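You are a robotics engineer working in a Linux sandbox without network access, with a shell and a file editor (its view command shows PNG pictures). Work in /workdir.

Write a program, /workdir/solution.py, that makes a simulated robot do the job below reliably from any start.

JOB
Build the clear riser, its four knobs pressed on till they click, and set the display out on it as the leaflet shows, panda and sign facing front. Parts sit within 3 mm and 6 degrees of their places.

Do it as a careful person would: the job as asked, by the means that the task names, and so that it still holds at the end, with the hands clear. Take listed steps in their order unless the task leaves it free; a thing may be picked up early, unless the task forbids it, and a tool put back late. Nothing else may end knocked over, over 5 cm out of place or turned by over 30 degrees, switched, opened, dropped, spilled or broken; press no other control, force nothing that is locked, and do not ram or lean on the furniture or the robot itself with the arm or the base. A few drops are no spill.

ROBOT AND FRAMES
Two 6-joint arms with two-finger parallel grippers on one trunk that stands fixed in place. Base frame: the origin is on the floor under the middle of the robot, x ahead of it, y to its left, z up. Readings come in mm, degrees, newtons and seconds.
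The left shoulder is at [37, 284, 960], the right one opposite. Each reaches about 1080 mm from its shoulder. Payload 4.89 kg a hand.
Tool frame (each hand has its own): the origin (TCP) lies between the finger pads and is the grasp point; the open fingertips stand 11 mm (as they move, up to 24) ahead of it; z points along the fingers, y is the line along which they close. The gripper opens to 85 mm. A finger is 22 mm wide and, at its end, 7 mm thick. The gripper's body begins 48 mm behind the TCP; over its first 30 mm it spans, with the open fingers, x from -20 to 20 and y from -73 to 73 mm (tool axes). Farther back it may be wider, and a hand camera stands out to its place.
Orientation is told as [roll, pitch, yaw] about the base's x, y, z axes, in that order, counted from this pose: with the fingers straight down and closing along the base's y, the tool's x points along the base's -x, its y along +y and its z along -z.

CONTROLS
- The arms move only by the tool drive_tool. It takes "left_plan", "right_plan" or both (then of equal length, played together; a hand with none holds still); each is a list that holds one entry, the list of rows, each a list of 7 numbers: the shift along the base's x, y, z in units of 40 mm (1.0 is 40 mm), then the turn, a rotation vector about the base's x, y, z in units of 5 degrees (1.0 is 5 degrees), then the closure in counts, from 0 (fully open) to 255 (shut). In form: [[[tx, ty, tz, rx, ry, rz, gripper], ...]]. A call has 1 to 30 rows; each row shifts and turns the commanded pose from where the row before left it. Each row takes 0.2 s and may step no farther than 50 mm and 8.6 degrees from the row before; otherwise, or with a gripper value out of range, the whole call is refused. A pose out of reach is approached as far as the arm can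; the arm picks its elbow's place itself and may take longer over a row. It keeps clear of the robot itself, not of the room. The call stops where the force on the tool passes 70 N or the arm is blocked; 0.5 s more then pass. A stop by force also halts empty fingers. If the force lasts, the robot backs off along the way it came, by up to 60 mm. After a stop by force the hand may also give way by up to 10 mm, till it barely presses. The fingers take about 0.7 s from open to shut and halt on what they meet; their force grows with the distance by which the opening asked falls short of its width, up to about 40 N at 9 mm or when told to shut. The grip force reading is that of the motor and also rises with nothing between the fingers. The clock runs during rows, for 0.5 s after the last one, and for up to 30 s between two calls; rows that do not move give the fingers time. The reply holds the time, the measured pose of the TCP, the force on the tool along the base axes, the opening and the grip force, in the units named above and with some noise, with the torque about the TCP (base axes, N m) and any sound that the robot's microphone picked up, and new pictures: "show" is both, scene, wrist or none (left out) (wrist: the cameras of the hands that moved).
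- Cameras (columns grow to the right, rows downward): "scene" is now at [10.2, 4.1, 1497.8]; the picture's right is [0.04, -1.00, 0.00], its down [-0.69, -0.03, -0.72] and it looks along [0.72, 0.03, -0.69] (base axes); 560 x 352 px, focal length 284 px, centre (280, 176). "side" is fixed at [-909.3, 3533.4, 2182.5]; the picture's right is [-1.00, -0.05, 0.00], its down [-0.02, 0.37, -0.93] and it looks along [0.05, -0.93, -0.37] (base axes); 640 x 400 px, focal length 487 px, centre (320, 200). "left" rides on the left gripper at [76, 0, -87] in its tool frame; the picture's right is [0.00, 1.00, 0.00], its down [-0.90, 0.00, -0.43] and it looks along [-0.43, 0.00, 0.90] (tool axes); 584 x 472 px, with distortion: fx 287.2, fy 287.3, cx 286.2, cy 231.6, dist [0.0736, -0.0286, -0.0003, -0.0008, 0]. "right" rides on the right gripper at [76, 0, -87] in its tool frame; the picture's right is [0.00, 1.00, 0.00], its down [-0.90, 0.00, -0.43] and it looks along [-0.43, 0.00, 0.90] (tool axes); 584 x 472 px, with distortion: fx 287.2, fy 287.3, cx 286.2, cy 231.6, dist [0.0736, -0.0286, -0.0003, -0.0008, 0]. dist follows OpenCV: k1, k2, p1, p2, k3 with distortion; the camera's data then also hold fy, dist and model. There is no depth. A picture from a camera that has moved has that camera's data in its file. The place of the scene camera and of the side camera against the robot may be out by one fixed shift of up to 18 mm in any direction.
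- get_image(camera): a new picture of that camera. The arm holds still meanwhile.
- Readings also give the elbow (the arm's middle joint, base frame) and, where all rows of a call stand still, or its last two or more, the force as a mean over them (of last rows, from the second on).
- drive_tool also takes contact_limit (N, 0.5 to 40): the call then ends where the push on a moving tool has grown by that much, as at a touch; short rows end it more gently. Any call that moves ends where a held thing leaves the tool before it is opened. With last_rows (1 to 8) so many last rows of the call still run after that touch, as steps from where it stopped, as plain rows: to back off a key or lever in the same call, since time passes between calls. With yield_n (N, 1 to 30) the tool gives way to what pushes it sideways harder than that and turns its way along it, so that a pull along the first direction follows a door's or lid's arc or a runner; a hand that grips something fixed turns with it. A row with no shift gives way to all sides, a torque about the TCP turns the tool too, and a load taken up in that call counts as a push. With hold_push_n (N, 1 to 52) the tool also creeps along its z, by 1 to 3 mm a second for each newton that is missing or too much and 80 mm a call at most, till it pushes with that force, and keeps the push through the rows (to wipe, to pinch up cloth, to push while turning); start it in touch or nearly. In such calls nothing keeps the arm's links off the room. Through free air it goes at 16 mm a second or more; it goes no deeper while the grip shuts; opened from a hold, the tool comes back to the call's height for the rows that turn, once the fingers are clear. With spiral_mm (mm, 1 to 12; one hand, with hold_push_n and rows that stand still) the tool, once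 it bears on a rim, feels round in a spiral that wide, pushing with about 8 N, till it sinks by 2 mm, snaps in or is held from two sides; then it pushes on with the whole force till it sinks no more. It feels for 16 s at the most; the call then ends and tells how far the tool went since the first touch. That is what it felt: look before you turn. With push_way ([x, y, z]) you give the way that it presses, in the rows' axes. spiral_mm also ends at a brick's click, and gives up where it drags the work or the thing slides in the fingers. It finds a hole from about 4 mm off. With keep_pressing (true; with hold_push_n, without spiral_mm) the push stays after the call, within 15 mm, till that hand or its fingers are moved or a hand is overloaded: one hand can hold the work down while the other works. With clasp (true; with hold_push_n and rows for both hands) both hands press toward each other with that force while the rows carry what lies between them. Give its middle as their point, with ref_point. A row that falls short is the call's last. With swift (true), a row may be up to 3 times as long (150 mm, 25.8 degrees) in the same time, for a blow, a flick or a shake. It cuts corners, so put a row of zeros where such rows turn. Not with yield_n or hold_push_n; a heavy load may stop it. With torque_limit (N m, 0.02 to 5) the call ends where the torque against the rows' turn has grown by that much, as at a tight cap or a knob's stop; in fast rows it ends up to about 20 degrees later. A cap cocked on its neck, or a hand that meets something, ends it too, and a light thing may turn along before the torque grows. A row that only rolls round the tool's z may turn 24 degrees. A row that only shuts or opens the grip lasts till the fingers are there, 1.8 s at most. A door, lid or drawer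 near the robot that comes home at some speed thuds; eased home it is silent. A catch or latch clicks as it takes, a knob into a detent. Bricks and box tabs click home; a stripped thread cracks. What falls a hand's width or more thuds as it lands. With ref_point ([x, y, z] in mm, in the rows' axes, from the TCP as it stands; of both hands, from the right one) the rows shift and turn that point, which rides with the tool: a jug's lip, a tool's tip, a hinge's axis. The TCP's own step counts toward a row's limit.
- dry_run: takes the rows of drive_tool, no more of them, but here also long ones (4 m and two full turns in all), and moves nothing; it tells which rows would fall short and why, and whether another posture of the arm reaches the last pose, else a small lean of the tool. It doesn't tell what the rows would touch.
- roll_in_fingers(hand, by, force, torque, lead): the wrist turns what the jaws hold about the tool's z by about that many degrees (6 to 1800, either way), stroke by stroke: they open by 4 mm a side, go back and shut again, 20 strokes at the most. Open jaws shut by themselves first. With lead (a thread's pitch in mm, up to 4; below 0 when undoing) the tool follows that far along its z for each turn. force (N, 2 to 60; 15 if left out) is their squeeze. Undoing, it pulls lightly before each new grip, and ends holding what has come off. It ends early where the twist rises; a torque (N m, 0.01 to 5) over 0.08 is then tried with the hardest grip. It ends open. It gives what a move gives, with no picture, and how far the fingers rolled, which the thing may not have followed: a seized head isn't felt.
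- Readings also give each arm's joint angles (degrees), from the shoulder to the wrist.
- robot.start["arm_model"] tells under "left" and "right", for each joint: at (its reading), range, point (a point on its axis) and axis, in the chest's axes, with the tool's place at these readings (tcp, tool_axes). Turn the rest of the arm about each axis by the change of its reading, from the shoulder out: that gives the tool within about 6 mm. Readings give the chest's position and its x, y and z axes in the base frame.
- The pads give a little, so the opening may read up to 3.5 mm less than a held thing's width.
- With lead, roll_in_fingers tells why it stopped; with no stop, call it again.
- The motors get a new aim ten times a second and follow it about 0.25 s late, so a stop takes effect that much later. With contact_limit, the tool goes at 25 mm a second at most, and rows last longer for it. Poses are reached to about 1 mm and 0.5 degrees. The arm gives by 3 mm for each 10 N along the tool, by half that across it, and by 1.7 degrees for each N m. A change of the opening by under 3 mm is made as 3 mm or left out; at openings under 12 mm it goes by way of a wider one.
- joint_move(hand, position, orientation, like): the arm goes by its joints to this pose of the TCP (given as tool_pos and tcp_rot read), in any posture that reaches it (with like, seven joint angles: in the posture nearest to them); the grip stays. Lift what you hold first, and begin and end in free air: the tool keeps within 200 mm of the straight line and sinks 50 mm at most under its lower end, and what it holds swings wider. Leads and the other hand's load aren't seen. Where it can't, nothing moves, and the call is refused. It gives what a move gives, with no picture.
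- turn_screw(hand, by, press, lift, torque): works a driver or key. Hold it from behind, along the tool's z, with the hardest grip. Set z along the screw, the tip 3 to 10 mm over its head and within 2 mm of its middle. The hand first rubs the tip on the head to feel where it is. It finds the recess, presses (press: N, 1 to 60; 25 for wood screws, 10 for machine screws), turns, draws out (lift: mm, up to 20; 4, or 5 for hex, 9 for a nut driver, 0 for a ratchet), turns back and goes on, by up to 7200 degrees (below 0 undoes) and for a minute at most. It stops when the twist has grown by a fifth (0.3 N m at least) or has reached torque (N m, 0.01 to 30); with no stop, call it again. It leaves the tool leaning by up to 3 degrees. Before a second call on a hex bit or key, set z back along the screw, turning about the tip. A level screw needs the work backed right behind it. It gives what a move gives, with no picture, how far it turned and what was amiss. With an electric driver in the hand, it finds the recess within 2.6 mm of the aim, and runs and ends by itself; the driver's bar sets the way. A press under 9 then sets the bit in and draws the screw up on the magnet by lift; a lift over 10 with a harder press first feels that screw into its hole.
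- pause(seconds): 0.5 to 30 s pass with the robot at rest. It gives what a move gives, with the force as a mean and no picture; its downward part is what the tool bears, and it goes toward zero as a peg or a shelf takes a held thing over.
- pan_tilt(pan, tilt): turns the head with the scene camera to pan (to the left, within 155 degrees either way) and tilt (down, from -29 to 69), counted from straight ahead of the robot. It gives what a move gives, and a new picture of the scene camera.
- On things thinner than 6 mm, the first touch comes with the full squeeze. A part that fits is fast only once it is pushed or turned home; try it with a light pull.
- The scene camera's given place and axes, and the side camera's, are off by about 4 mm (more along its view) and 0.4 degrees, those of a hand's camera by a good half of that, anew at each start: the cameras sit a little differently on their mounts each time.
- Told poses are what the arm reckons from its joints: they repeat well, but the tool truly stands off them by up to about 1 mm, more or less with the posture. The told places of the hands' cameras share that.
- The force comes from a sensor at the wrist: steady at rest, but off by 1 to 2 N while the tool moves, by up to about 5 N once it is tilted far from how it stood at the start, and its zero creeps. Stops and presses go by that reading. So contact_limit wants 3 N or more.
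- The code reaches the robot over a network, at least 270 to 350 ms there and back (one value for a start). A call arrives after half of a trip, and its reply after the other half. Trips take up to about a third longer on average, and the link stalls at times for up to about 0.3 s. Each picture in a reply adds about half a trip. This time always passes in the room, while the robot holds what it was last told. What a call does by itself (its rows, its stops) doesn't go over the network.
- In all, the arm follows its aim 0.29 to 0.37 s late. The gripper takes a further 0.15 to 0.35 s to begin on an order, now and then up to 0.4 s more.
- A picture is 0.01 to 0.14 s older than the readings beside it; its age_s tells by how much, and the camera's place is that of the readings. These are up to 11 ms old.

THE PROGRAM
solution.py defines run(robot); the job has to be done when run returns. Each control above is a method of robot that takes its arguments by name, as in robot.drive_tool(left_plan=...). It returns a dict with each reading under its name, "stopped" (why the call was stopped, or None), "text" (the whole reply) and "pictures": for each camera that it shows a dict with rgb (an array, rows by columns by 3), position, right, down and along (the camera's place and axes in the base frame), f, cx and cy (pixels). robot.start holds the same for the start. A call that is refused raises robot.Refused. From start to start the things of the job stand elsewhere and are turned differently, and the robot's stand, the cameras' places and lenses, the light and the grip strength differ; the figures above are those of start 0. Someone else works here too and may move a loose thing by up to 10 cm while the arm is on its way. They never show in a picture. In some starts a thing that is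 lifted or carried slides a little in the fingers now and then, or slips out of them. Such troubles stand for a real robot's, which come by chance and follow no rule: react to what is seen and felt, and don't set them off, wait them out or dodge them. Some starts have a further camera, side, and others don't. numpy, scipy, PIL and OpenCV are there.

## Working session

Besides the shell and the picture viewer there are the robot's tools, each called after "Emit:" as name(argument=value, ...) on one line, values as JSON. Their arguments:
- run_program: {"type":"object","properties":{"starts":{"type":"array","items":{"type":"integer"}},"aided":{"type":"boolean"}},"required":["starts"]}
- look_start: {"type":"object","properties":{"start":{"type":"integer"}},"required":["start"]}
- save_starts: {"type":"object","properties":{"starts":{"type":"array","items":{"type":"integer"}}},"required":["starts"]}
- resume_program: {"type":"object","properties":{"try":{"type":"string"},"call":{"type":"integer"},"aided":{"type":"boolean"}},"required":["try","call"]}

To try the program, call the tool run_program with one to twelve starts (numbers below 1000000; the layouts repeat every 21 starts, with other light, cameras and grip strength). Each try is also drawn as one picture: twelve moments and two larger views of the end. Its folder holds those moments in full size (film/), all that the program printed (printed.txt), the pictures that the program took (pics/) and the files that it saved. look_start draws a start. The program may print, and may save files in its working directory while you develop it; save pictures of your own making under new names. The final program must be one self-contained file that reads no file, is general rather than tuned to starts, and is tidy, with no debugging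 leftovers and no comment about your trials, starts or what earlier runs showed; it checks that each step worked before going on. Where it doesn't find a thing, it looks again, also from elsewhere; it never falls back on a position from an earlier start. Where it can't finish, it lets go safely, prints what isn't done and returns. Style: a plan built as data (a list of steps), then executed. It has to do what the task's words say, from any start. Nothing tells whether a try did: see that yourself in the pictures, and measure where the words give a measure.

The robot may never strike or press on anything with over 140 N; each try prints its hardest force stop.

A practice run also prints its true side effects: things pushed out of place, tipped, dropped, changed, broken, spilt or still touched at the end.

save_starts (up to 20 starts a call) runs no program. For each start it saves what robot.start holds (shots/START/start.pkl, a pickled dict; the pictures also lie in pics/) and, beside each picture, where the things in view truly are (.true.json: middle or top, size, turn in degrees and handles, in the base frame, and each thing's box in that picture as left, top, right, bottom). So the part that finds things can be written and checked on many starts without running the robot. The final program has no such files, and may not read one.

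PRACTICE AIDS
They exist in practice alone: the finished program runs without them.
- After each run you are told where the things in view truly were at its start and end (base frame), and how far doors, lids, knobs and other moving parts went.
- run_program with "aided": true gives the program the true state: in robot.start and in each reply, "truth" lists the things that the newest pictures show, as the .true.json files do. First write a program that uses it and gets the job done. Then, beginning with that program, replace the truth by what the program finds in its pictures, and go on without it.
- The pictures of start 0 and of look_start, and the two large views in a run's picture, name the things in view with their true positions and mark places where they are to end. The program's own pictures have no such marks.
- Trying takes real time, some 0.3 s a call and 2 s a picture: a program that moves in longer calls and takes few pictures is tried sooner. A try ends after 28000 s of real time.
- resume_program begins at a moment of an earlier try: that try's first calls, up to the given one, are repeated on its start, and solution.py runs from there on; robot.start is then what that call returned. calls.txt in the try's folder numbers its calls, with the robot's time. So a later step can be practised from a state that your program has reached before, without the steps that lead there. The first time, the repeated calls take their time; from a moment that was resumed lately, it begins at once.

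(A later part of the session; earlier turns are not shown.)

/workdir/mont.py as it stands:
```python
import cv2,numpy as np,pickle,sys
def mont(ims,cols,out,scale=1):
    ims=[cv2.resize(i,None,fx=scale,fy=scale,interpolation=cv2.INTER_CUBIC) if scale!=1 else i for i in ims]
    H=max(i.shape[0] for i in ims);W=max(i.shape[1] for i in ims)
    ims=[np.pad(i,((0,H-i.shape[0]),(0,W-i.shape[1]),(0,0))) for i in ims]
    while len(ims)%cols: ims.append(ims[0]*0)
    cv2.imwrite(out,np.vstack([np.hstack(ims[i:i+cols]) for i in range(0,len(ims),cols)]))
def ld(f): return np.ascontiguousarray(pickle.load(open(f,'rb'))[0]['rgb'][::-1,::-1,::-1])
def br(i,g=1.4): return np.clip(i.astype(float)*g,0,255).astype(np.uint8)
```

```bash
cd /workdir && ls && wc -l src/*
```

```text
base.py
cal0.pkl
cal0b.pkl
dump.py
e1.py
e2.py
kin.py
lg.py
m1.py
m2.py
m3.py
meas.py
mont.py
ortho.py
pics
r1.py
r2.py
r3.py
r4.py
runs
shots
shp.py
solution.py
src
start0
t1.py
t2.py
t3.py
t4.py
tv.py
v
  113 src/a_geometry.py
  234 src/b_shapes.py
  366 src/c_vision.py
  713 total
```

```bash
cd /workdir && cat src/a_geometry.py src/b_shapes.py
```

```text
"""Build the clear riser and set the cocoa display out on it as the leaflet shows.

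The hand cameras find every part and are calibrated on the deck's printed outlines. The plinth
is drawn to where both arms reach it. Each step of PLAN then looks at its part, chooses a grasp
that is free at both ends, carries the part low, seats it by touch and looks at the result.
Lengths are in mm, angles in degrees, forces in newtons; poses are 4x4 matrices in the base frame.
"""
from dataclasses import dataclass, field
from functools import cache, cached_property

import cv2
import numpy as np
from scipy.optimize import least_squares
from scipy.spatial import ConvexHull
from scipy.spatial.transform import Rotation

TABLE = 740.0
X, Y, Z = np.eye(3)
inverse = np.linalg.inv


class Setback(Exception):
    """An attempt went wrong in a way that another look and another try may mend."""


# ------------------------------------------------------------------------------------ geometry

def length(vectors):
    return np.linalg.norm(vectors, axis=-1)


def frame(position=(0, 0, 0), rotation=np.eye(3)):
    """Poses from positions and rotation matrices; leading axes broadcast."""
    position, rotation = np.asarray(position, float), np.asarray(rotation, float)
    poses = np.zeros(np.broadcast_shapes(position.shape[:-1], rotation.shape[:-2]) + (4, 4))
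    poses[..., :3, :3], poses[..., :3, 3], poses[..., 3, 3] = rotation, position, 1
    return poses


def turned(vectors):
    """Poses that only turn, by these rotation vectors."""
    vectors = np.asarray(vectors, float)
    matrices = Rotation.from_rotvec(vectors.reshape(-1, 3), degrees=True).as_matrix()
    return frame(rotation=matrices.reshape(vectors.shape[:-1] + (3, 3)))


def about(axis, angles):
    return turned(np.multiply.outer(angles, axis))


def level(x, y, z, yaw=0):
    return frame(np.stack(np.broadcast_arrays(x, y, z), -1)) @ about(Z, yaw)


def raised(poses, height):
    return frame(np.multiply.outer(height, Z)) @ poses


def nudged(pose, change, pivot=(0, 0, 0)):
    """The pose shifted by change[:3] and turned by change[3:] about a pivot, in its own axes."""
    return pose @ frame(np.add(pivot, change[:3])) @ turned(change[3:]) @ frame(np.negative(pivot))


def apply(poses, points):
    return np.asarray(points) @ poses[..., :3, :3].swapaxes(-1, -2) + poses[..., None, :3, 3]


def place_of(poses):
    return poses[..., :3, 3]


def yaw_of(poses):
    return np.degrees(np.arctan2(poses[..., 1, 0], poses[..., 0, 0]))


def tilt_of(poses):
    return np.degrees(np.arccos(np.clip(poses[..., 2, 2], -1, 1)))


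def angle_between(first, second):
    trace = (first[..., :3, :3] * second[..., :3, :3]).sum((-1, -2))
    return np.degrees(np.arccos(np.clip((trace - 1) / 2, -1, 1)))


def wrap(angles):
    return (angles + 180) % 360 - 180


def grid(*axes):
    """All combinations of the values, one array for each axis."""
    return [a.ravel() for a in np.meshgrid(*axes, indexing="ij")]


def outline(half_x, half_y, corner):
    """The corners of a rounded rectangle."""
    arc = np.radians(np.linspace(0, 90, 7 if corner > 6 else 3))
    quarter = np.c_[half_x - corner * (1 - np.cos(arc)), half_y - corner * (1 - np.sin(arc))]
    return np.vstack([quarter, quarter[::-1] * (-1, 1), -quarter, quarter[::-1] * (1, -1)])


def along(path, spacing):
    """Where evenly spaced points fall on a closed path: corner before, corner after, share."""
    after = np.roll(np.arange(len(path)), -1)
    walked = np.r_[0, np.cumsum(length(path[after] - path))]
    stops = np.arange(0, walked[-1], spacing)
    before = np.searchsorted(walked, stops, "right") - 1
    return before, after[before], ((stops - walked[before]) / np.diff(walked)[before])[:, None]


def trace(path, spacing):
    before, after, share = along(path, spacing)
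    return path[before] * (1 - share) + path[after] * share


# -------------------------------------------------------------------------------------- shapes
# A thing's origin is the middle of its underside and its front is its own -y side.

@dataclass(eq=False)
class Part:
    """A convex piece of a thing. Its role is "solid", "support" (things may stand on it),
    "print" (a flat patch), "line" (a printed outline) or "clear" (solid, but not to be seen)."""
    colour: str
    points: np.ndarray
    role: str = "solid"

    @cached_property
    def hull(self):
        return ConvexHull(self.points)

    @cached_property
    def planes(self):
        return np.unique(self.hull.equations.round(4), axis=0)

    def moved(self, pose):
        return Part(self.colour, apply(pose, self.points), self.role)

    def contains(self, points):
        return (points @ self.planes[:, :3].T + self.planes[:, 3]).max(-1) < -0.05

    def crossed(self, starts, ways, first, last):
        """Whether the lines start + t * way pass through the part, for t from first to last."""
        outside = starts @ self.planes[:, :3].T + self.planes[:, 3] + 0.6
        rate = ways @ self.planes[:, :3].T + 1e-9
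        crossing = -outside / rate
        enters = np.where(rate < 0, crossing, first).max(-1).clip(min=first)
        return enters < np.where(rate > 0, crossing, last).min(-1).clip(max=last)

    def surface(self, count):
        """Points spread over the surface, and their normals."""
        if self.role == "line":
            ring = self.points[:len(self.points) // 2]
            points = trace(ring, length(ring - np.roll(ring, 1, 0)).sum() / count)
            return points, np.tile(Z, (len(points), 1))
        corners = self.points[self.hull.simplices]
        area = np.cumsum(length(np.cross(*(corners[:, 1:] - corners[:, :1]).swapaxes(0, 1))))
        facet = np.searchsorted(area, (np.arange(count) + 0.5) / count * area[-1])
        weights = np.random.default_rng(0).dirichlet((1, 1, 1), count)
        return np.einsum("nk,nkd->nd", weights, corners[facet]), self.hull.equations[facet, :3]


def slab(colour, half_x, half_y, bottom, top, at=(0, 0), corner=0.2, role="solid"):
    ring = outline(half_x, half_y, corner) + at
    return Part(colour, np.vstack([np.c_[ring, np.full(len(ring), z)] for z in (top, bottom)]), role)


def lathe(colour, profile, at=(0, 0), role="solid"):
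    angles = np.radians(np.arange(0, 360, 15))
    rings = [np.c_[r * np.cos(angles), r * np.sin(angles), np.full(24, z)] for r, z in profile]
    return Part(colour, np.vstack(rings) + (*at, 0), role)


def drum(colour, radius, bottom, top, at=(0, 0), role="solid"):
    return lathe(colour, [(radius, top), (radius, bottom)], at, role)


def egg(colour, centre, radii, turn=(0, 0, 0)):
    ball = lathe(colour, [(np.cos(a), np.sin(a)) for a in np.radians(np.arange(-80, 90, 20))])
    rotation = Rotation.from_euler("xyz", turn, degrees=True).as_matrix()
    return Part(colour, ball.points * radii).moved(frame(centre, rotation))


@dataclass(eq=False)
class Shape:
    """What a kind of thing looks like. It looks the same again after a turn by `repeat`."""
    parts: list
    repeat: int = 360

    @cached_property
    def points(self):
        return np.vstack([part.points for part in self.parts])

    @cached_property
    def middle(self):
        return (self.points.min(0) + self.points.max(0)) / 2

    @cached_property
    def radius(self):
        return length(self.points - self.middle).max()

    @cached_property
    def solids(self):
        return [part for part in self.parts if part.role in ("solid", "support")]

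    @cached_property
    def samples(self):
        """Points on the visible surface, with their normals and the bits of their colours."""
        coloured = [part for part in self.parts if part.colour]
        total = sum(part.hull.area ** 0.5 for part in coloured)
        found = []
        for part in coloured:
            points, normals = part.surface(int(260 * part.hull.area ** 0.5 / total))
            bare = np.ones(len(points), bool)
            for other in self.parts:
                if other.role not in ("clear", "line"):
                    bare &= ~other.contains(points)
            found.append((points[bare], normals[bare], np.full(bare.sum(), bits_of(part))))
        return [np.concatenate(column) for column in zip(*found)]


POST_HOLES = [(-163, 73.5), (163, 73.5), (-163, -2.5), (163, -2.5)]
SOCKETS = {"yellow": (-125, -60), "orange": (-55, -60), "blue": (15, -60)}
SLOT = (110, -60)
DECK_HOLES = [(x, y - 35.5) for x, y in POST_HOLES]
MARKS = {"green tub": (-112.8, -3.4), "red tub": (-43.3, -3.4), "panda": (28.1, -3.4),
         "dish": (103.5, -3.4)}
RACK_HOLES = [(x, 0) for x in (-72, -24, 24, 72)]
PLINTH_TOP, DECK_TOP, SHOULDER = 20, 4.5, 98


def plinth_shape():
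    top = PLINTH_TOP
    parts = [slab("wood", 190, 95, 0, top, role="support"),
             slab("brass", 44.6, 7, top, top + 12, SLOT)]
    parts += [drum("", 3.9, top - 0.2, top + 0.2, at, "print") for at in POST_HOLES]
    for colour, (x, y) in SOCKETS.items():
        parts += [drum(colour, 19.3, top - 0.2, top + 0.2, (x, y), "print"),
                  slab(colour, 22, 7.4, top - 0.2, top + 0.2, (x, y - 27.5), role="print")]
    return Shape(parts)


def deck_shape():
    line = dict(bottom=DECK_TOP - 0.1, top=DECK_TOP, role="line")
    return Shape([slab("line", 30.3, 24.3, at=MARKS["green tub"], corner=4, **line),
                  slab("line", 30.3, 24.3, at=MARKS["red tub"], corner=4, **line),
                  drum("line", 27.4, at=MARKS["panda"], **line),
                  slab("line", 29.3, 51.4, at=MARKS["dish"], corner=4, **line),
                  slab("", 180, 57.5, 0, DECK_TOP, role="clear"),
                  slab("", 148, 2, DECK_TOP, 30, (0, 55.5), role="clear")])


def tin_shape(colour):
    return Shape([drum(colour, 17.6, 0, 49.5), drum(colour, 18.3, 49.5, 61.5),
                  drum("label", 17.8, 19, 40, role="print")], repeat=15)


def tub_shape(colour):
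    return Shape([slab(colour, 27.5, 21.8, 0, 78, corner=3.9),
                  slab(colour, 28.8, 23, 78, 87.5, corner=2.5),
                  slab("label", 20, 22, 12, 62, role="print")], repeat=180)


def dish_shape():
    walls = [slab("", 1.5, 48, 0, 20, (x, 0), role="clear") for x in (-26.3, 26.3)]
    walls += [slab("", 25, 1.5, 0, 20, (0, y), role="clear") for y in (-49.3, 49.3)]
    return Shape([slab("rim", 26.5, 49.4, 19.7, 19.8, corner=11, role="line"), *walls,
                  slab("paper glare", 20, 43, 0, 3, corner=8, role="floor")], repeat=180)


def panda_shape():
    parts = [drum("lawn", 26.3, 0, 5.5), egg("paper glare", (0, 2.9, 26.4), (20.3, 18, 21.7)),
             egg("paper glare", (0, -0.2, 58.9), (18.7, 16.4, 16.4))]
    for side in (-1, 1):
        parts += [egg("black", (side * 13.1, 0.6, 73.2), (5.6, 2.7, 5.8)),
                  egg("black", (side * 6.3, -13, 59.5), (4.5, 3, 5)),
                  egg("black", (side * 15.1, -6.2, 36.8), (5.8, 12.6, 6), (21.5, 0, -19.5 * side)),
                  egg("black", (side * 12.4, -14.7, 15.5), (8.2, 10.6, 6.9))]
    return Shape(parts)


def leaflet_shape():
    parts = [slab("paper label", 211, 1.5, 1, 70, role="print"), slab("", 212, 1, 0, 304)]
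    return Shape([part.moved(about(X, -29.5)) for part in parts])


SHAPES = {
    "plinth": plinth_shape(),
    "deck": deck_shape(),
    "leaflet": leaflet_shape(),
    "rack": Shape([slab("wood", 95, 25, 0, 18)], repeat=180),
    "holder": Shape([slab("wood", 45, 22, 0, 6), slab("wood", 45, 7.5, 6, 17)], repeat=180),
    "post": Shape([drum("steel", 3.6, 0, 13), drum("steel", 7.5, 13, SHOULDER),
                   lathe("steel", [(3.6, SHOULDER), (3.7, 110), (1.5, 113)])], repeat=15),
    "sign": Shape([slab("purple", 40, 2, 0, 60)]),
    "knob": Shape([lathe("brass", [(10, 0), (10, 14), (7, 16.8), (1, 18)])], repeat=15),
    "dish": dish_shape(),
    "panda": panda_shape(),
    "truffle": Shape([lathe("foil", [(10.5, 0), (10.7, 4), (10.7, 9), (10.1, 13), (8, 16),
                                     (5.5, 18), (2, 19.5)])], repeat=15),
    **{f"{colour} tin": tin_shape(colour) for colour in SOCKETS},
    **{f"{colour} tub": tub_shape(colour) for colour in ("green", "red")},
}
SIGN_IN_HOLDER = frame((0, 0, 6))
SHAPES["sign in holder"] = Shape(
    [SHAPES["sign"].parts[0].moved(SIGN_IN_HOLDER), *SHAPES["holder"].parts], repeat=180)


@dataclass(eq=False)
class Thing:
    """Something on the table. It moves along with the thing that it is `on`."""
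    kind: str
    pose: np.ndarray
    on: "Thing" = None

    @property
    def shape(self):
        return SHAPES[self.kind]

    @property
    def centre(self):
        return apply(self.pose, [self.shape.middle])[0]

    def rides_on(self, other):
        return self is other or (self.on is not None and self.on.rides_on(other))


# --------------------------------------------------------------------------------- the gripper

def fingertip(opening):
    """How far the fingertips stand ahead of the TCP; they swing forward as they close."""
    return np.sqrt(57.5 ** 2 - (opening / 2 - 5.5) ** 2) - 33


def finger_parts(opening):
    """Pad and knuckle of both fingers in the tool frame, from rows of
    (half width, inner y, outer y, z)."""
    y, tip = opening / 2, fingertip(opening)
    pad = [(11, y, y + 7, tip), (11, y, y + 12, tip - 20), (11, y, y + 14, tip - 37.5)]
    knuckle = [(13.5, y + 3, y + 14, tip - 37.5), (19.5, y + 2, y + 31, tip - 49),
               (19.5, 8, 62 + y / 4, -75)]
    return [Part("", np.array([(sx * half, sy * edge, z) for half, *edges, z in rows
                               for edge in edges for sx in (-1, 1)]))
            for rows in (pad, knuckle) for sy in (-1, 1)]


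PALM = slab("", 22, 30, -80, -54)
WRIST = [drum("", 42, -150, -80), drum("", 62, -300, -150), slab("", 30, 26, -125, -72, (72, 0))]
```

```bash
cd /workdir && cat src/c_vision.py
```

```text
# -------------------------------------------------------------------------------------- vision

# Ranges of hue, saturation and value, in a picture balanced so that the table is (1, 1, 1).
COLOURS = {
    "table": ((-60, 300), (0, 0.14), (0.4, 1.7)),
    "wood": ((22, 37), (0.33, 0.8), (0.25, 1.9)),
    "yellow": ((38, 58), (0.4, 1), (0.5, 9)),
    "orange": ((9, 27), (0.55, 1), (0.5, 9)),
    "blue": ((205, 238), (0.28, 1), (0.25, 9)),
    "green": ((140, 200), (0.14, 1), (0.08, 0.9)),
    "red": ((-14, 12), (0.4, 1), (0.15, 1.4)),
    "foil": ((105, 153), (0.55, 1), (0.1, 9)),
    "lawn": ((58, 110), (0.3, 1), (0.12, 1.3)),
    "purple": ((-75, 20), (0.13, 0.6), (0.15, 1.1)),
    "brass": ((34, 60), (0.45, 1), (0.15, 9)),
    "rim": ((18, 42), (0.25, 1), (0.5, 9)),
    "paper": ((25, 70), (0.055, 0.32), (0.5, 9)),
    "label": ((25, 60), (0.15, 0.62), (0.4, 9)),
    "glare": ((-60, 300), (0, 0.2), (1.5, 9)),
    "black": ((-60, 300), (0, 1), (0, 0.4)),
    "steel": ((-60, 300), (0, 0.4), (0.3, 0.9)),
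    "line": ((-60, 300), (0, 0.5), (0.5, 9)),
}
BITS = {name: 1 << i for i, name in enumerate(COLOURS)}
HIDDEN = 1 << len(COLOURS)


def bits_of(part):
    return sum(BITS[name] for name in part.colour.split())


@dataclass
class Lens:
    """Corrections to a hand camera: shift (3), turn (3), focal length in percent; table colour."""
    error: np.ndarray = field(default_factory=lambda: np.zeros(7))
    grey: np.ndarray = None


class View:
    """One picture of a hand camera, with the pose of the tool that took it."""

    def __init__(self, picture, lens, tool, opening):
        self.picture, self.lens, self.tool, self.opening = picture, lens, tool, opening
        self.rgb = cv2.GaussianBlur(picture["rgb"].astype(np.float32), (0, 0), 0.7)
        self.size = np.array(self.rgb.shape[1::-1])
        left, _, right = np.linalg.svd([picture[axis] for axis in ("right", "down", "along")])
        self.told = frame(picture["position"], (left @ right).T)
        self.correct()

    def correct(self):
        self.camera = nudged(self.told, self.lens.error[:6])
        self.eye = place_of(self.camera)

    def project(self, points):
        """Pixel positions of points; those behind the camera land far outside the picture."""
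        picture, local = self.picture, (points - self.eye) @ self.camera[:3, :3]
        x, y = (local[..., i] / np.maximum(local[..., 2], 1) for i in (0, 1))
        k1, k2, p1, p2, k3 = picture["dist"]
        r = np.minimum(x * x + y * y, 2)
        gain, zoom = 1 + r * (k1 + r * (k2 + r * k3)), 1 + self.lens.error[6] / 100
        u = (x * gain + 2 * p1 * x * y + p2 * (r + 2 * x * x)) * picture["f"] * zoom
        v = (y * gain + 2 * p2 * x * y + p1 * (r + 2 * y * y)) * picture["fy"] * zoom
        return np.stack([u + picture["cx"] - 0.5, v + picture["cy"] - 0.5], -1)

    def lookup(self, image, pixels):
        """The nearest pixels' values; what lies outside gets the value of the border."""
        index = np.clip(pixels + 0.5, 0, self.size - 1).astype(np.int32)
        return image[index[..., 1], index[..., 0]]

    def cover(self, mask, pose, part):
        corners = np.clip(self.project(apply(pose, part.points)), -5000, 5000)
        cv2.fillConvexPoly(mask, cv2.convexHull(corners.round().astype(np.int32)), 1)

    @cached_property
    def own_hand(self):
        mask = np.zeros(self.rgb.shape[:2], np.uint8)
        mask[[0, -1]] = mask[:, [0, -1]] = 1
        for part in finger_parts(self.opening) + [PALM]:
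            self.cover(mask, self.tool, part)
        return mask

    def hidden(self, others=(), roles=("solid", "print")):
        """The pixels that show the hand, or the parts of other things that have these roles."""
        mask = self.own_hand.copy()
        for other in others:
            for part in other.shape.parts:
                if part.role in roles:
                    self.cover(mask, other.pose, part)
        return cv2.dilate(mask, np.ones((5, 5), np.uint8)) > 0

    @cached_property
    def colours(self):
        """For each pixel, the bits of all the colours that it might be."""
        balanced = (self.rgb / self.lens.grey).astype(np.float32)
        hue, saturation, value = cv2.split(cv2.cvtColor(balanced, cv2.COLOR_RGB2HSV))
        grey = balanced.mean(-1)
        opened = cv2.morphologyEx(grey, cv2.MORPH_OPEN, np.ones((7, 7), np.uint8))
        closed = cv2.morphologyEx(grey, cv2.MORPH_CLOSE, np.ones((31, 31), np.uint8))
        dull = cv2.morphologyEx(saturation, cv2.MORPH_OPEN, np.ones((13, 13), np.uint8))
        also = {"line": grey > 1.1 * opened + 0.02, "steel": grey < 0.88 * closed,
                "rim": saturation > dull + 0.17}
        bits = np.zeros(hue.shape, np.int32)
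        for name, (hues, saturations, values) in COLOURS.items():
            match = ((hue - hues[0]) % 360 <= hues[1] - hues[0]) & also.get(name, True)
            match &= (saturation >= saturations[0]) & (saturation <= saturations[1])
            match &= (value >= values[0]) & (value <= values[1])
            if name in ("line", "rim"):
                match = cv2.dilate(match.astype(np.uint8), np.ones((3, 3), np.uint8)) > 0
            bits[match] |= BITS[name]
        return bits


def table_grid(spacing):
    """Points on the part of the table plane that the arms reach."""
    x, y = np.meshgrid(np.arange(520, 1160, spacing), np.arange(-700, 780, spacing), indexing="ij")
    return np.stack([x, y, np.full(x.shape, TABLE)], -1)


def balance(views):
    """The colour of the table, which fills most of these views of one camera."""
    points = table_grid(10)[10:-12, 30:-30].reshape(-1, 3)
    seen = np.vstack([view.lookup(view.rgb, pixels)[~view.lookup(view.hidden(), pixels)]
                      for view in views for pixels in [view.project(points)]])
    grey = np.median(seen[seen.min(1) > 0.7 * seen.max(1)], axis=0)
    for _ in range(3):
        grey = np.median(seen[(seen / grey).min(1) > 0.88 * (seen / grey).max(1)], axis=0)
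    return grey


def table_outline(views):
    """The four corners of the stretch of table top that the views show."""
    points = table_grid(3)
    votes = sum(np.where(view.lookup(view.colours, pixels) & BITS["table"], 1, -1)
                * ~view.lookup(view.hidden(), pixels)
                for view in views for pixels in [view.project(points)])
    bare = cv2.morphologyEx((votes > 0).astype(np.uint8), cv2.MORPH_OPEN, np.ones((7, 7), np.uint8))
    _, labels, stats, _ = cv2.connectedComponentsWithStats(bare)
    top = points[labels == 1 + stats[1:, cv2.CC_STAT_AREA].argmax()]
    return cv2.boxPoints(cv2.minAreaRect(top[:, :2].astype(np.float32)))


def sky():
    """Directions spread evenly over the upper half of a sphere."""
    height, angle = (np.arange(130) + 0.5) / 130, np.arange(130) * np.pi * (3 - 5 ** 0.5)
    return np.c_[np.c_[np.cos(angle), np.sin(angle)] * np.sqrt(1 - height ** 2)[:, None], height]


SKY = sky()
RESTS = {"upright": frame(), "on its side": about(Y, 90), "on its back": about(X, -90),
         "on its face": about(X, 90), "upside down": about(X, 180)}


@cache
def template(shape, rest):
    """The shape resting on level ground: its pose, sample points on its surface and on rings
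    around it, their colours, which are on the surface, and their weights from each direction."""
    turn = RESTS[rest]
    pose = raised(turn, -apply(turn, shape.points)[:, 2].min())
    if rest != "upright":
        pose[:2, 3] -= apply(turn, [shape.middle])[0, :2]
    points, normals, bits = shape.samples
    body = apply(pose, shape.points)
    corners = body[ConvexHull(body[:, :2]).vertices] * (1, 1, 0)
    ring = trace(corners, length(corners - np.roll(corners, 1, 0)).sum() / 40)
    outward = np.cross(np.roll(ring, -1, 0) - np.roll(ring, 1, 0), Z)
    ring += outward / length(outward)[:, None] * (5 + shape.radius / 25)
    ring = np.vstack([ring, ring + min(body[:, 2].max(), 90) * Z]) if shape.solids else ring[:0]
    ways = SKY @ turn[:3, :3]
    weights, ring_weights = (ways @ normals.T).clip(min=0), np.ones((len(ways), len(ring)))
    for part in shape.solids:
        weights *= ~part.crossed(points, ways[:, None], 0, 1e3)
        ring_weights *= ~part.crossed(apply(inverse(pose), ring), ways[:, None], -1e3, 1e3)
    return (pose, np.vstack([apply(pose, points), ring]),
            np.r_[bits, np.full(len(ring), bits_of(shape.parts[0]))],
            np.arange(len(points) + len(ring)) < len(points), np.c_[weights, ring_weights])


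class Matcher:
    """Tells how well the colours in some views agree with a shape at rest on given spots.

    The surface has to show its colours, and the rings around it other ones."""

    def __init__(self, shape, views, others, rest="upright"):
        self.shape, self.views = shape, views
        self.rest, *self.samples, self.weights = template(shape, rest)
        roles = ("solid", "print", "support") if shape.radius > 90 else ("solid", "print")
        self.images = [np.where(view.hidden(others, roles), HIDDEN, view.colours) for view in views]

    def tally(self, poses, stride=1):
        """Summed over the views: how much is in sight and how much of that disagrees,
        each for the surface and for the rings."""
        points, bits, surface = (column[::stride] for column in self.samples)
        world = apply(poses, points).astype(np.float32)
        middle = apply(poses, [points.mean(0)])[..., 0, :]
        groups = np.c_[surface, ~surface] / len(points)
        sight, wrong = np.zeros((2,) + poses.shape[:-2] + (2,))
        for view, image in zip(self.views, self.images):
            way = np.einsum("...i,...ij->...j", view.eye - middle, poses[..., :3, :3])
            found = view.lookup(image, view.project(world))
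            weight = self.weights[:, ::stride][(way @ SKY.T).argmax(-1)] * (found != HIDDEN)
            sight += weight @ groups
            wrong += (weight * ((found & bits > 0) != surface)) @ groups
        return sight, wrong

    def score(self, poses, stride=1):
        sight, wrong = self.tally(poses, stride)
        return 0.6 * sight[..., 0] - wrong[..., 0] - wrong[..., 1]

    def likeness(self, pose):
        """The share of the surface that agrees, less what the rings speak against it;
        None if too little is in sight."""
        sight, wrong = self.tally(pose)
        return 1 - (wrong[0] + wrong[1]) / sight[0] if sight[0] > 0.03 else None

    def climb(self, pose, step, turn):
        """The best pose nearby on the same level."""
        while step > 0.4:
            dx, dy, yaw = grid([0, -step, step], [0, -step, step], np.unique([0, -turn, turn]))
            poses = np.vstack([pose[None], pose @ level(dx, dy, 0, yaw)])
            best = self.score(poses).round(9).argmax()
            pose = poses[best]
            if best == 0:
                step, turn = step / 2, turn / 2
        return pose

    def search(self, spots, allowed, step):
        """The best pose, at any yaw, on a grid of spots; None if the colour is nowhere."""
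        main = self.shape.parts[0]
        height = apply(self.rest, main.points)[:, 2].mean()
        hits = sum(view.lookup(image, view.project(spots + height * Z)) & bits_of(main) > 0
                   for view, image in zip(self.views, self.images))
        hits = cv2.GaussianBlur(hits * allowed * 1.0, (0, 0), self.shape.radius / step / 2.5)
        spots = spots[allowed & (hits > 0.15 * hits.max())]
        spots = spots[np.argsort(-hits[allowed & (hits > 0.15 * hits.max())])[:1200]]
        if len(spots) == 0:
            return None
        repeat = self.shape.repeat if abs(self.rest[2, 2]) > 0.99 else 360
        turn = min(np.degrees(step / self.shape.radius) * 1.5, 20) if repeat > 15 else 0
        poses = frame(spots)[:, None] @ about(Z, np.arange(0, repeat, turn or repeat))
        poses = poses.reshape(-1, 4, 4)
        for stride, keep in ((13, 4000), (3, 300), (1, 4)):
            scores = np.concatenate([self.score(poses[i:i + 5000], stride)
                                     for i in range(0, len(poses), 5000)])
            poses = poses[np.argsort(-scores)[:keep]]
        return max((self.climb(pose, step / 2, turn / 2) for pose in poses), key=self.score)


def contour(view, things):
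    """Points on the outlines of the things as the view sees them, the outlines' normals in the
    picture, and which of the points are on printed lines."""
    found = []
    for part, pose in [(part, thing.pose) for thing in things for part in thing.shape.parts]:
        if part.role in ("clear", "floor"):
            continue
        points = apply(pose, part.points)
        pixels = view.project(points)
        ring = cv2.convexHull(pixels.astype(np.float32), returnPoints=False)[:, 0]
        before, after, share = along(pixels[ring], max(2.5, np.ptp(pixels, axis=0).max() / 50))
        before, after = ring[before], ring[after]
        way = pixels[after] - pixels[before]
        points = points[before] * (1 - share) + points[after] * share
        seen = np.ones(len(points), bool)
        for thing in things:
            local = apply(inverse(thing.pose), np.vstack([view.eye, points]))
            for solid in thing.shape.solids:
                seen &= ~solid.crossed(local[0], local[1:] - local[0], 0, 1)
        across = way[:, ::-1] * (1, -1) / length(way)[:, None]
        found.append((points[seen], across[seen], np.full(seen.sum(), part.role == "line")))
    return [np.concatenate(column) for column in zip(*found)]


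def edges(view, things, hidden, reach):
    """Outline points of the things, the pixels of the edges found near them, and their normals."""
    points, across, is_line = contour(view, things)
    pixels = view.project(points)
    offsets = np.arange(-reach - 4, reach + 4.01, 0.25)
    probes = (pixels[:, None] + offsets[:, None] * across[:, None]).astype(np.float32)
    profile = cv2.remap(view.rgb, probes[..., 0], probes[..., 1], cv2.INTER_CUBIC)

    def at(shift):
        return profile[:, 16 + shift:len(offsets) - 16 + shift]

    ridge = np.minimum(length(at(0) - at(-14)), length(at(0) - at(14)))
    ridge *= at(0)[..., 0] > at(-14)[..., 0] / 2 + at(14)[..., 0] / 2
    strength = np.where(is_line[:, None], ridge, length(at(3) - at(-3)))
    sharp = np.where(is_line[:, None], length(2 * at(0) - at(-9) - at(9)), strength)
    rows, last = np.arange(len(points)), strength.shape[1] - 3
    peak = (strength * (1 - 0.3 * (offsets[16:-16] / reach) ** 2)).argmax(1).clip(2, last)
    for _ in range(4):
        peak = (peak + np.argmax([sharp[rows, peak + i] for i in (-1, 0, 1)], 0) - 1).clip(2, last)
    low, middle, high = (sharp[rows, peak + i] for i in (-2, 0, 2))
    bend = np.minimum(low - 2 * middle + high, -1e-6)
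    shift = offsets[16:-16][peak] + np.clip(0.25 * (low - high) / bend, -0.3, 0.3)
    found = pixels + shift[:, None] * across
    good = (strength[rows, peak] > 6) & (abs(shift) < reach - 0.6)
    good &= ~view.lookup(hidden, pixels) & ~view.lookup(hidden, found)
    return points[good], found[good], across[good]


def misfit(view, points, found, across):
    return ((view.project(points) - found) * across).sum(-1)


def refine(things, views, others, spread, reaches=(5, 3, 2, 2), axes=None):
    """Move the things as one so that their outlines meet the edges in the views.

    `spread` tells how far they may be off along and about the `axes` of the first thing;
    0 holds that motion fixed. Returns the number of edge points that then agree."""
    spread = np.array(spread, float)
    free = spread > 0
    axes = frame(things[0].centre, things[0].pose[:3, :3]) if axes is None else axes
    masks = [view.hidden(others) for view in views]
    start = [thing.pose for thing in things]

    def motion(values):
        change = np.zeros(6)
        change[free] = values * spread[free]
        return nudged(axes, change) @ inverse(axes)

    values = np.zeros(free.sum())
    for reach in reaches:
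        sightings = [edges(view, things, mask, reach) for view, mask in zip(views, masks)]
        undo = inverse(motion(values))

        def residuals(trial):
            moved = motion(trial) @ undo
            return np.concatenate([misfit(view, apply(moved, points), *rest)
                                   for view, (points, *rest) in zip(views, sightings)])

        values = least_squares(lambda trial: np.r_[residuals(trial), trial * reach / 8], values,
                               loss="cauchy", f_scale=reach / 4, max_nfev=12).x
        for thing, pose in zip(things, start):
            thing.pose = motion(values) @ pose
    return int((abs(residuals(values)) < 0.7).sum())


def calibrate(deck, views, others):
    """Fit the errors of the hand cameras, and the deck's pose, to its outlines in the views."""
    lenses = list({id(view.lens): view.lens for view in views}.values())
    start = deck.pose
    spread = np.r_[30, 30, 1, 10, np.tile([2, 2, 2, 0.4, 0.4, 0.4, 0.7], len(lenses))]
    values = np.r_[0, 0, 0, 0, np.ravel([lens.error for lens in lenses])] / spread

    def adopt(trial):
        trial = trial * spread
        deck.pose = start @ level(*trial[:4])
        for lens, error in zip(lenses, trial[4:].reshape(-1, 7)):
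            lens.error = error
        for view in views:
            view.correct()

    for reach in (9, 6, 4, 2.5, 2):
        sightings = [edges(view, [deck], view.hidden(others), reach) for view in views]
        undo = inverse(deck.pose)

        def residuals(trial):
            adopt(trial)
            return np.concatenate([misfit(view, apply(deck.pose @ undo, points), *rest)
                                   for view, (points, *rest) in zip(views, sightings)]
                                  + [trial * reach / 8])

        values = least_squares(residuals, values, loss="cauchy", f_scale=reach / 5, max_nfev=15).x
        adopt(values)
    return np.median(abs(residuals(values)))
```

```bash
cd /workdir && cat tv.py t1.py base.py
```

```text
"""offline helpers"""
import glob,pickle,time,sys
for _f in sorted(glob.glob('/workdir/src/[a-z]_*.py')): exec(compile(open(_f).read(),_f,'exec'))
from mont import mont,br
np.set_printoptions(precision=1,suppress=True,linewidth=190)
def toolof(r,h): return frame(r[h+'_tool_pos'],Rotation.from_euler('xyz',r[h+'_tcp_rot'],degrees=True).as_matrix()@np.diag([-1.,1,-1]))
def load(f,h,lens):
    p,T,r=pickle.load(open(f,'rb'))
    if h+'_tool_pos' in r: v=View(p,lens,toolof(r,h),r[h+'_grip_width'])
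    else:
        v=View(p,lens,None,85); v.tool=v.told@inverse(frame((76,0,-87),np.array([[0,1,0],[-.903,0,-.4295],[-.4295,0,.903]]).T))
    v.truth=T or []; v.hand=h; v.name=f; return v
def survey_views(d,pat='s[012]'):
    L={'left':Lens(),'right':Lens()}; V=[]
    for h in L:
        vs=[load(f,h,L[h]) for f in sorted(glob.glob(f'{d}/{pat}{h[0]}.pkl'))]; L[h].grey=balance(vs); V+=vs
    return V,L
def draw(v,things,g=1.3,k=1,hid=False):
    im=br(v.picture['rgb'][...,::-1],g).copy()
    if hid: m=v.hidden(); im[m&~(cv2.erode(m.astype(np.uint8),np.ones((3,3)))>0)]=(255,0,255)
    if k!=1: im=cv2.resize(im,None,fx=k,fy=k,interpolation=cv2.INTER_CUBIC)
    for t in things:
        P=contour(v,[t])[0]
        for u in ((v.project(P)+.5)*k-.5).round().astype(int):
            if 0<=u[0]<im.shape[1] and 0<=u[1]<im.shape[0]: im[u[1],u[0]]=(255,255,0)
    return im[::-1,::-1].copy()
def crop(v,t,size=200,g=1.4,things=None,kmax=5):
    uv=v.project(apply(t.pose,t.shape.points)); m=(uv.max(0)+uv.min(0))/2; k=min(kmax,(size-10)/(np.ptp(uv,axis=0).max()+10)); c=size/2
    im=br(cv2.warpAffine(v.picture['rgb'][...,::-1],np.array([[-k,0,c+k*m[0]],[0,-k,c+k*m[1]]]),(size,size),flags=cv2.INTER_CUBIC),g).copy()
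    for o in things or [t]:
        P=contour(v,[o])[0]
        for p in (c-k*(v.project(P)-m)).round().astype(int):
            if 0<=p.min() and p.max()<size: im[p[1],p[0]]=(255,255,0)
    return im
DIRS=sorted(glob.glob('/workdir/runs/005_start*')+glob.glob('/workdir/runs/007_start*'),key=lambda d:int(d.split('start')[1])%21)
from tv import *
def find_all(V):
    things=[]; tab=table_outline(V)
    def find(kind):
        sh=SHAPES[kind]; m=Matcher(sh,V,things); step=float(np.clip(sh.radius/5,4,16)) if kind!='deck' else 5
        spots=table_grid(step); lo,hi=tab.min(0),tab.max(0)
        ok=((spots[...,:2]>lo)&(spots[...,:2]<hi)).all(-1)
        p=m.search(spots,ok,step)
        if p is None or (p[:2,3]<lo).any() or (p[:2,3]>hi).any(): return
        t=Thing(kind,p@m.rest); l=m.likeness(p); s=m.tally(p)[0][0]; t.coarse=t.pose
        t.info=(l or 0,s,0)
        if (l or 0)>.3:
            n=refine([t],V,things,[5,5,0,0,0,8 if sh.repeat>15 else 0],(5,3,2,2) if kind!='leaflet' else (8,5,3,2)); t.info=(l,s,n); things.append(t)
        return t
    z0={}; out=[]
    for k in ['plinth','rack','leaflet','deck','red tub','green tub','yellow tin','orange tin','blue tin','sign in holder','panda','dish']+['truffle']*4+['knob']*5:
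        t0=time.time(); t=find(k)
        if t: t.dt=time.time()-t0; out.append(t)
    return things,out
if __name__=='__main__':
  from collections import defaultdict
  S=defaultdict(list); IM=[]
  for d in [DIRS[int(a)] for a in sys.argv[1:]] or DIRS:
    V,L=survey_views(d); 
    T={(t['name'],tuple(t['centre'])):t for v in V for t in v.truth}.values()
    things,out=find_all(V); cnt=defaultdict(int); msg=[]
    for t in out:
        cnt[t.kind]+=1
        extra=cnt[t.kind]>{'knob':4,'truffle':3}.get(t.kind,1)
        c=[o for o in T if {'sign in holder':'sign'}.get(t.kind,t.kind).split()[-1] in o['name']]; e=(0,0)
        if c and t.kind!='knob':
            o=min(c,key=lambda o:length(o['centre'][:2]-t.pose[:2,3])); e=(length(t.pose[:2,3]-o['centre'][:2]),abs((yaw_of(t.pose)-o['yaw']+t.shape.repeat/2)%t.shape.repeat-t.shape.repeat/2)*(t.shape.repeat>15))
        S[t.kind+'+'*extra].append((*t.info,t.dt,*e))
        if (extra and t.info[0]>.3) or not extra and(e[0]>9 or e[1]>8 or t.info[0]<.5): IM.append(crop(max(V,key=lambda v:Matcher(t.shape,[v],[]).tally(t.pose)[0][0]),t,150,kmax=3)); msg.append('%s %s like %.2f e %.0f %.0f'%(t.kind,t.pose[:2,3].round(),t.info[0],*e))
    print(d[-7:],[(t.pose[:2,3].round(),round(yaw_of(t.pose))) for t in things if t.kind=='leaflet'],len(things),msg,flush=True)
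  np.set_printoptions(precision=2)
  for k,a in S.items(): a=np.array(a); print('%-11s'%k,len(a),'like',a[:,0].min().round(2),a[:,0].max().round(2),'sight',a[:,1].min().round(2),'n',a[:,2].min(),'t',a[:,3].mean().round(1),'err',a[:,4:].max(0))
  mont(IM,10,'v/a.png')
  mont([draw(v,things,hid=True) for v in V],3,'v/b.png')
import numpy as np, cv2, pickle
from scipy.spatial.transform import Rotation as Rot
R0=np.diag([-1.,1.,-1.])
def rpy(r,p,y): return Rot.from_euler('xyz',[r,p,y],degrees=True).as_matrix()@R0
def torpy(R): return Rot.from_matrix(R@R0).as_euler('xyz',degrees=True)
def rz(a): return Rot.from_euler('z',a,degrees=True).as_matrix()
CAM=np.array([76,0,-87.]); AL=np.array([-.4295,0,.903])
class Bot:
    def __init__(s,robot):
        s.r=robot; s.last=robot.start; s.grip={'left':0,'right':0}; s.T={}
        s.cmd={h:s.pose(h) for h in s.grip}; s.note(robot.start)
    def note(s,r):
        s.truth=r.get('truth') or []
    def find(s,name): return [t for t in s.truth if name in t['name']]
    def pose(s,h):
        return np.array(s.last[h+'_tool_pos'],float), rpy(*s.last[h+'_tcp_rot'])
    def moves(s,goals,step=45,ang=8,hold=0,**kw):
        d={};n=1
        for h,(p,R) in goals.items():
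            p0,Ra=s.cmd[h]; p=p0 if p is None else np.array(p,float); R=Ra if R is None else R
            rv=Rot.from_matrix(R@Ra.T).as_rotvec(degrees=True)
            n=max(n,int(np.ceil(max(np.linalg.norm(p-p0)/step,np.linalg.norm(rv)/ang))))
            d[h]=(p-p0,rv); s.cmd[h]=(p,R)
        rows={h:[list(a/n/40)+list(b/n/5)+[s.grip[h]]]*n+[[0]*6+[s.grip[h]]]*hold for h,(a,b) in d.items()}
        for i in range(0,n+hold,30):
            s.last=s.r.drive_tool(**{h+'_plan':[r[i:i+30]] for h,r in rows.items()},**kw)
            if s.last['stopped']:
                for h in d: s.cmd[h]=s.pose(h)
                break
        s.note(s.last)
        return s.last
    def move(s,h,p=None,R=None,grip=None,**kw):
        if grip is not None: s.grip[h]=grip
        return s.moves({h:(p,R)},**kw)
    def pic(s,c,name=None):
        r=s.r.get_image(camera=c); s.note(r)
        p=r['pictures'][c]
        if name: pickle.dump((p,r.get('truth'),{k:v for k,v in s.last.items() if k!='pictures'}),open(name+'.pkl','wb'))
        return p
def view(b,h,target,dist,ang,name):
    R=rpy(*ang); p=np.array(target,float)-dist*(R@AL)-R@CAM
    b.move(h,p,R,hold=2)
    return b.pic(h,name)
def brief(b,h,tag=''):
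    r=b.last;p,R=b.pose(h);c,C=b.cmd[h]
    print(tag,h[0],r['t'],r[h+'_tool_pos'],'err',(p-c).round(1).tolist(),Rot.from_matrix(R@C.T).as_rotvec(degrees=True).round(1).tolist(),'F',r[h+'_contact_force'],'T',r[h+'_wrist_torque'],'w',r[h+'_grip_width'],r[h+'_grasp_force'],(r['stopped'] or '')[:70],{k:v for k,v in r.items() if 'sound' in k or 'hear' in k} or '')
def survey(b):
    for i,(l,r,pitch) in enumerate([((620,480,1080),(620,-80,1080),0),((830,420,1080),(830,-200,1080),-8),((700,150,1080),(720,-450,1080),-3)]):
        b.moves({'left':(l,rpy(0,pitch,0)),'right':(r,rpy(0,pitch,0))},hold=1)
        b.pic('left',f's{i}l');b.pic('right',f's{i}r')
```

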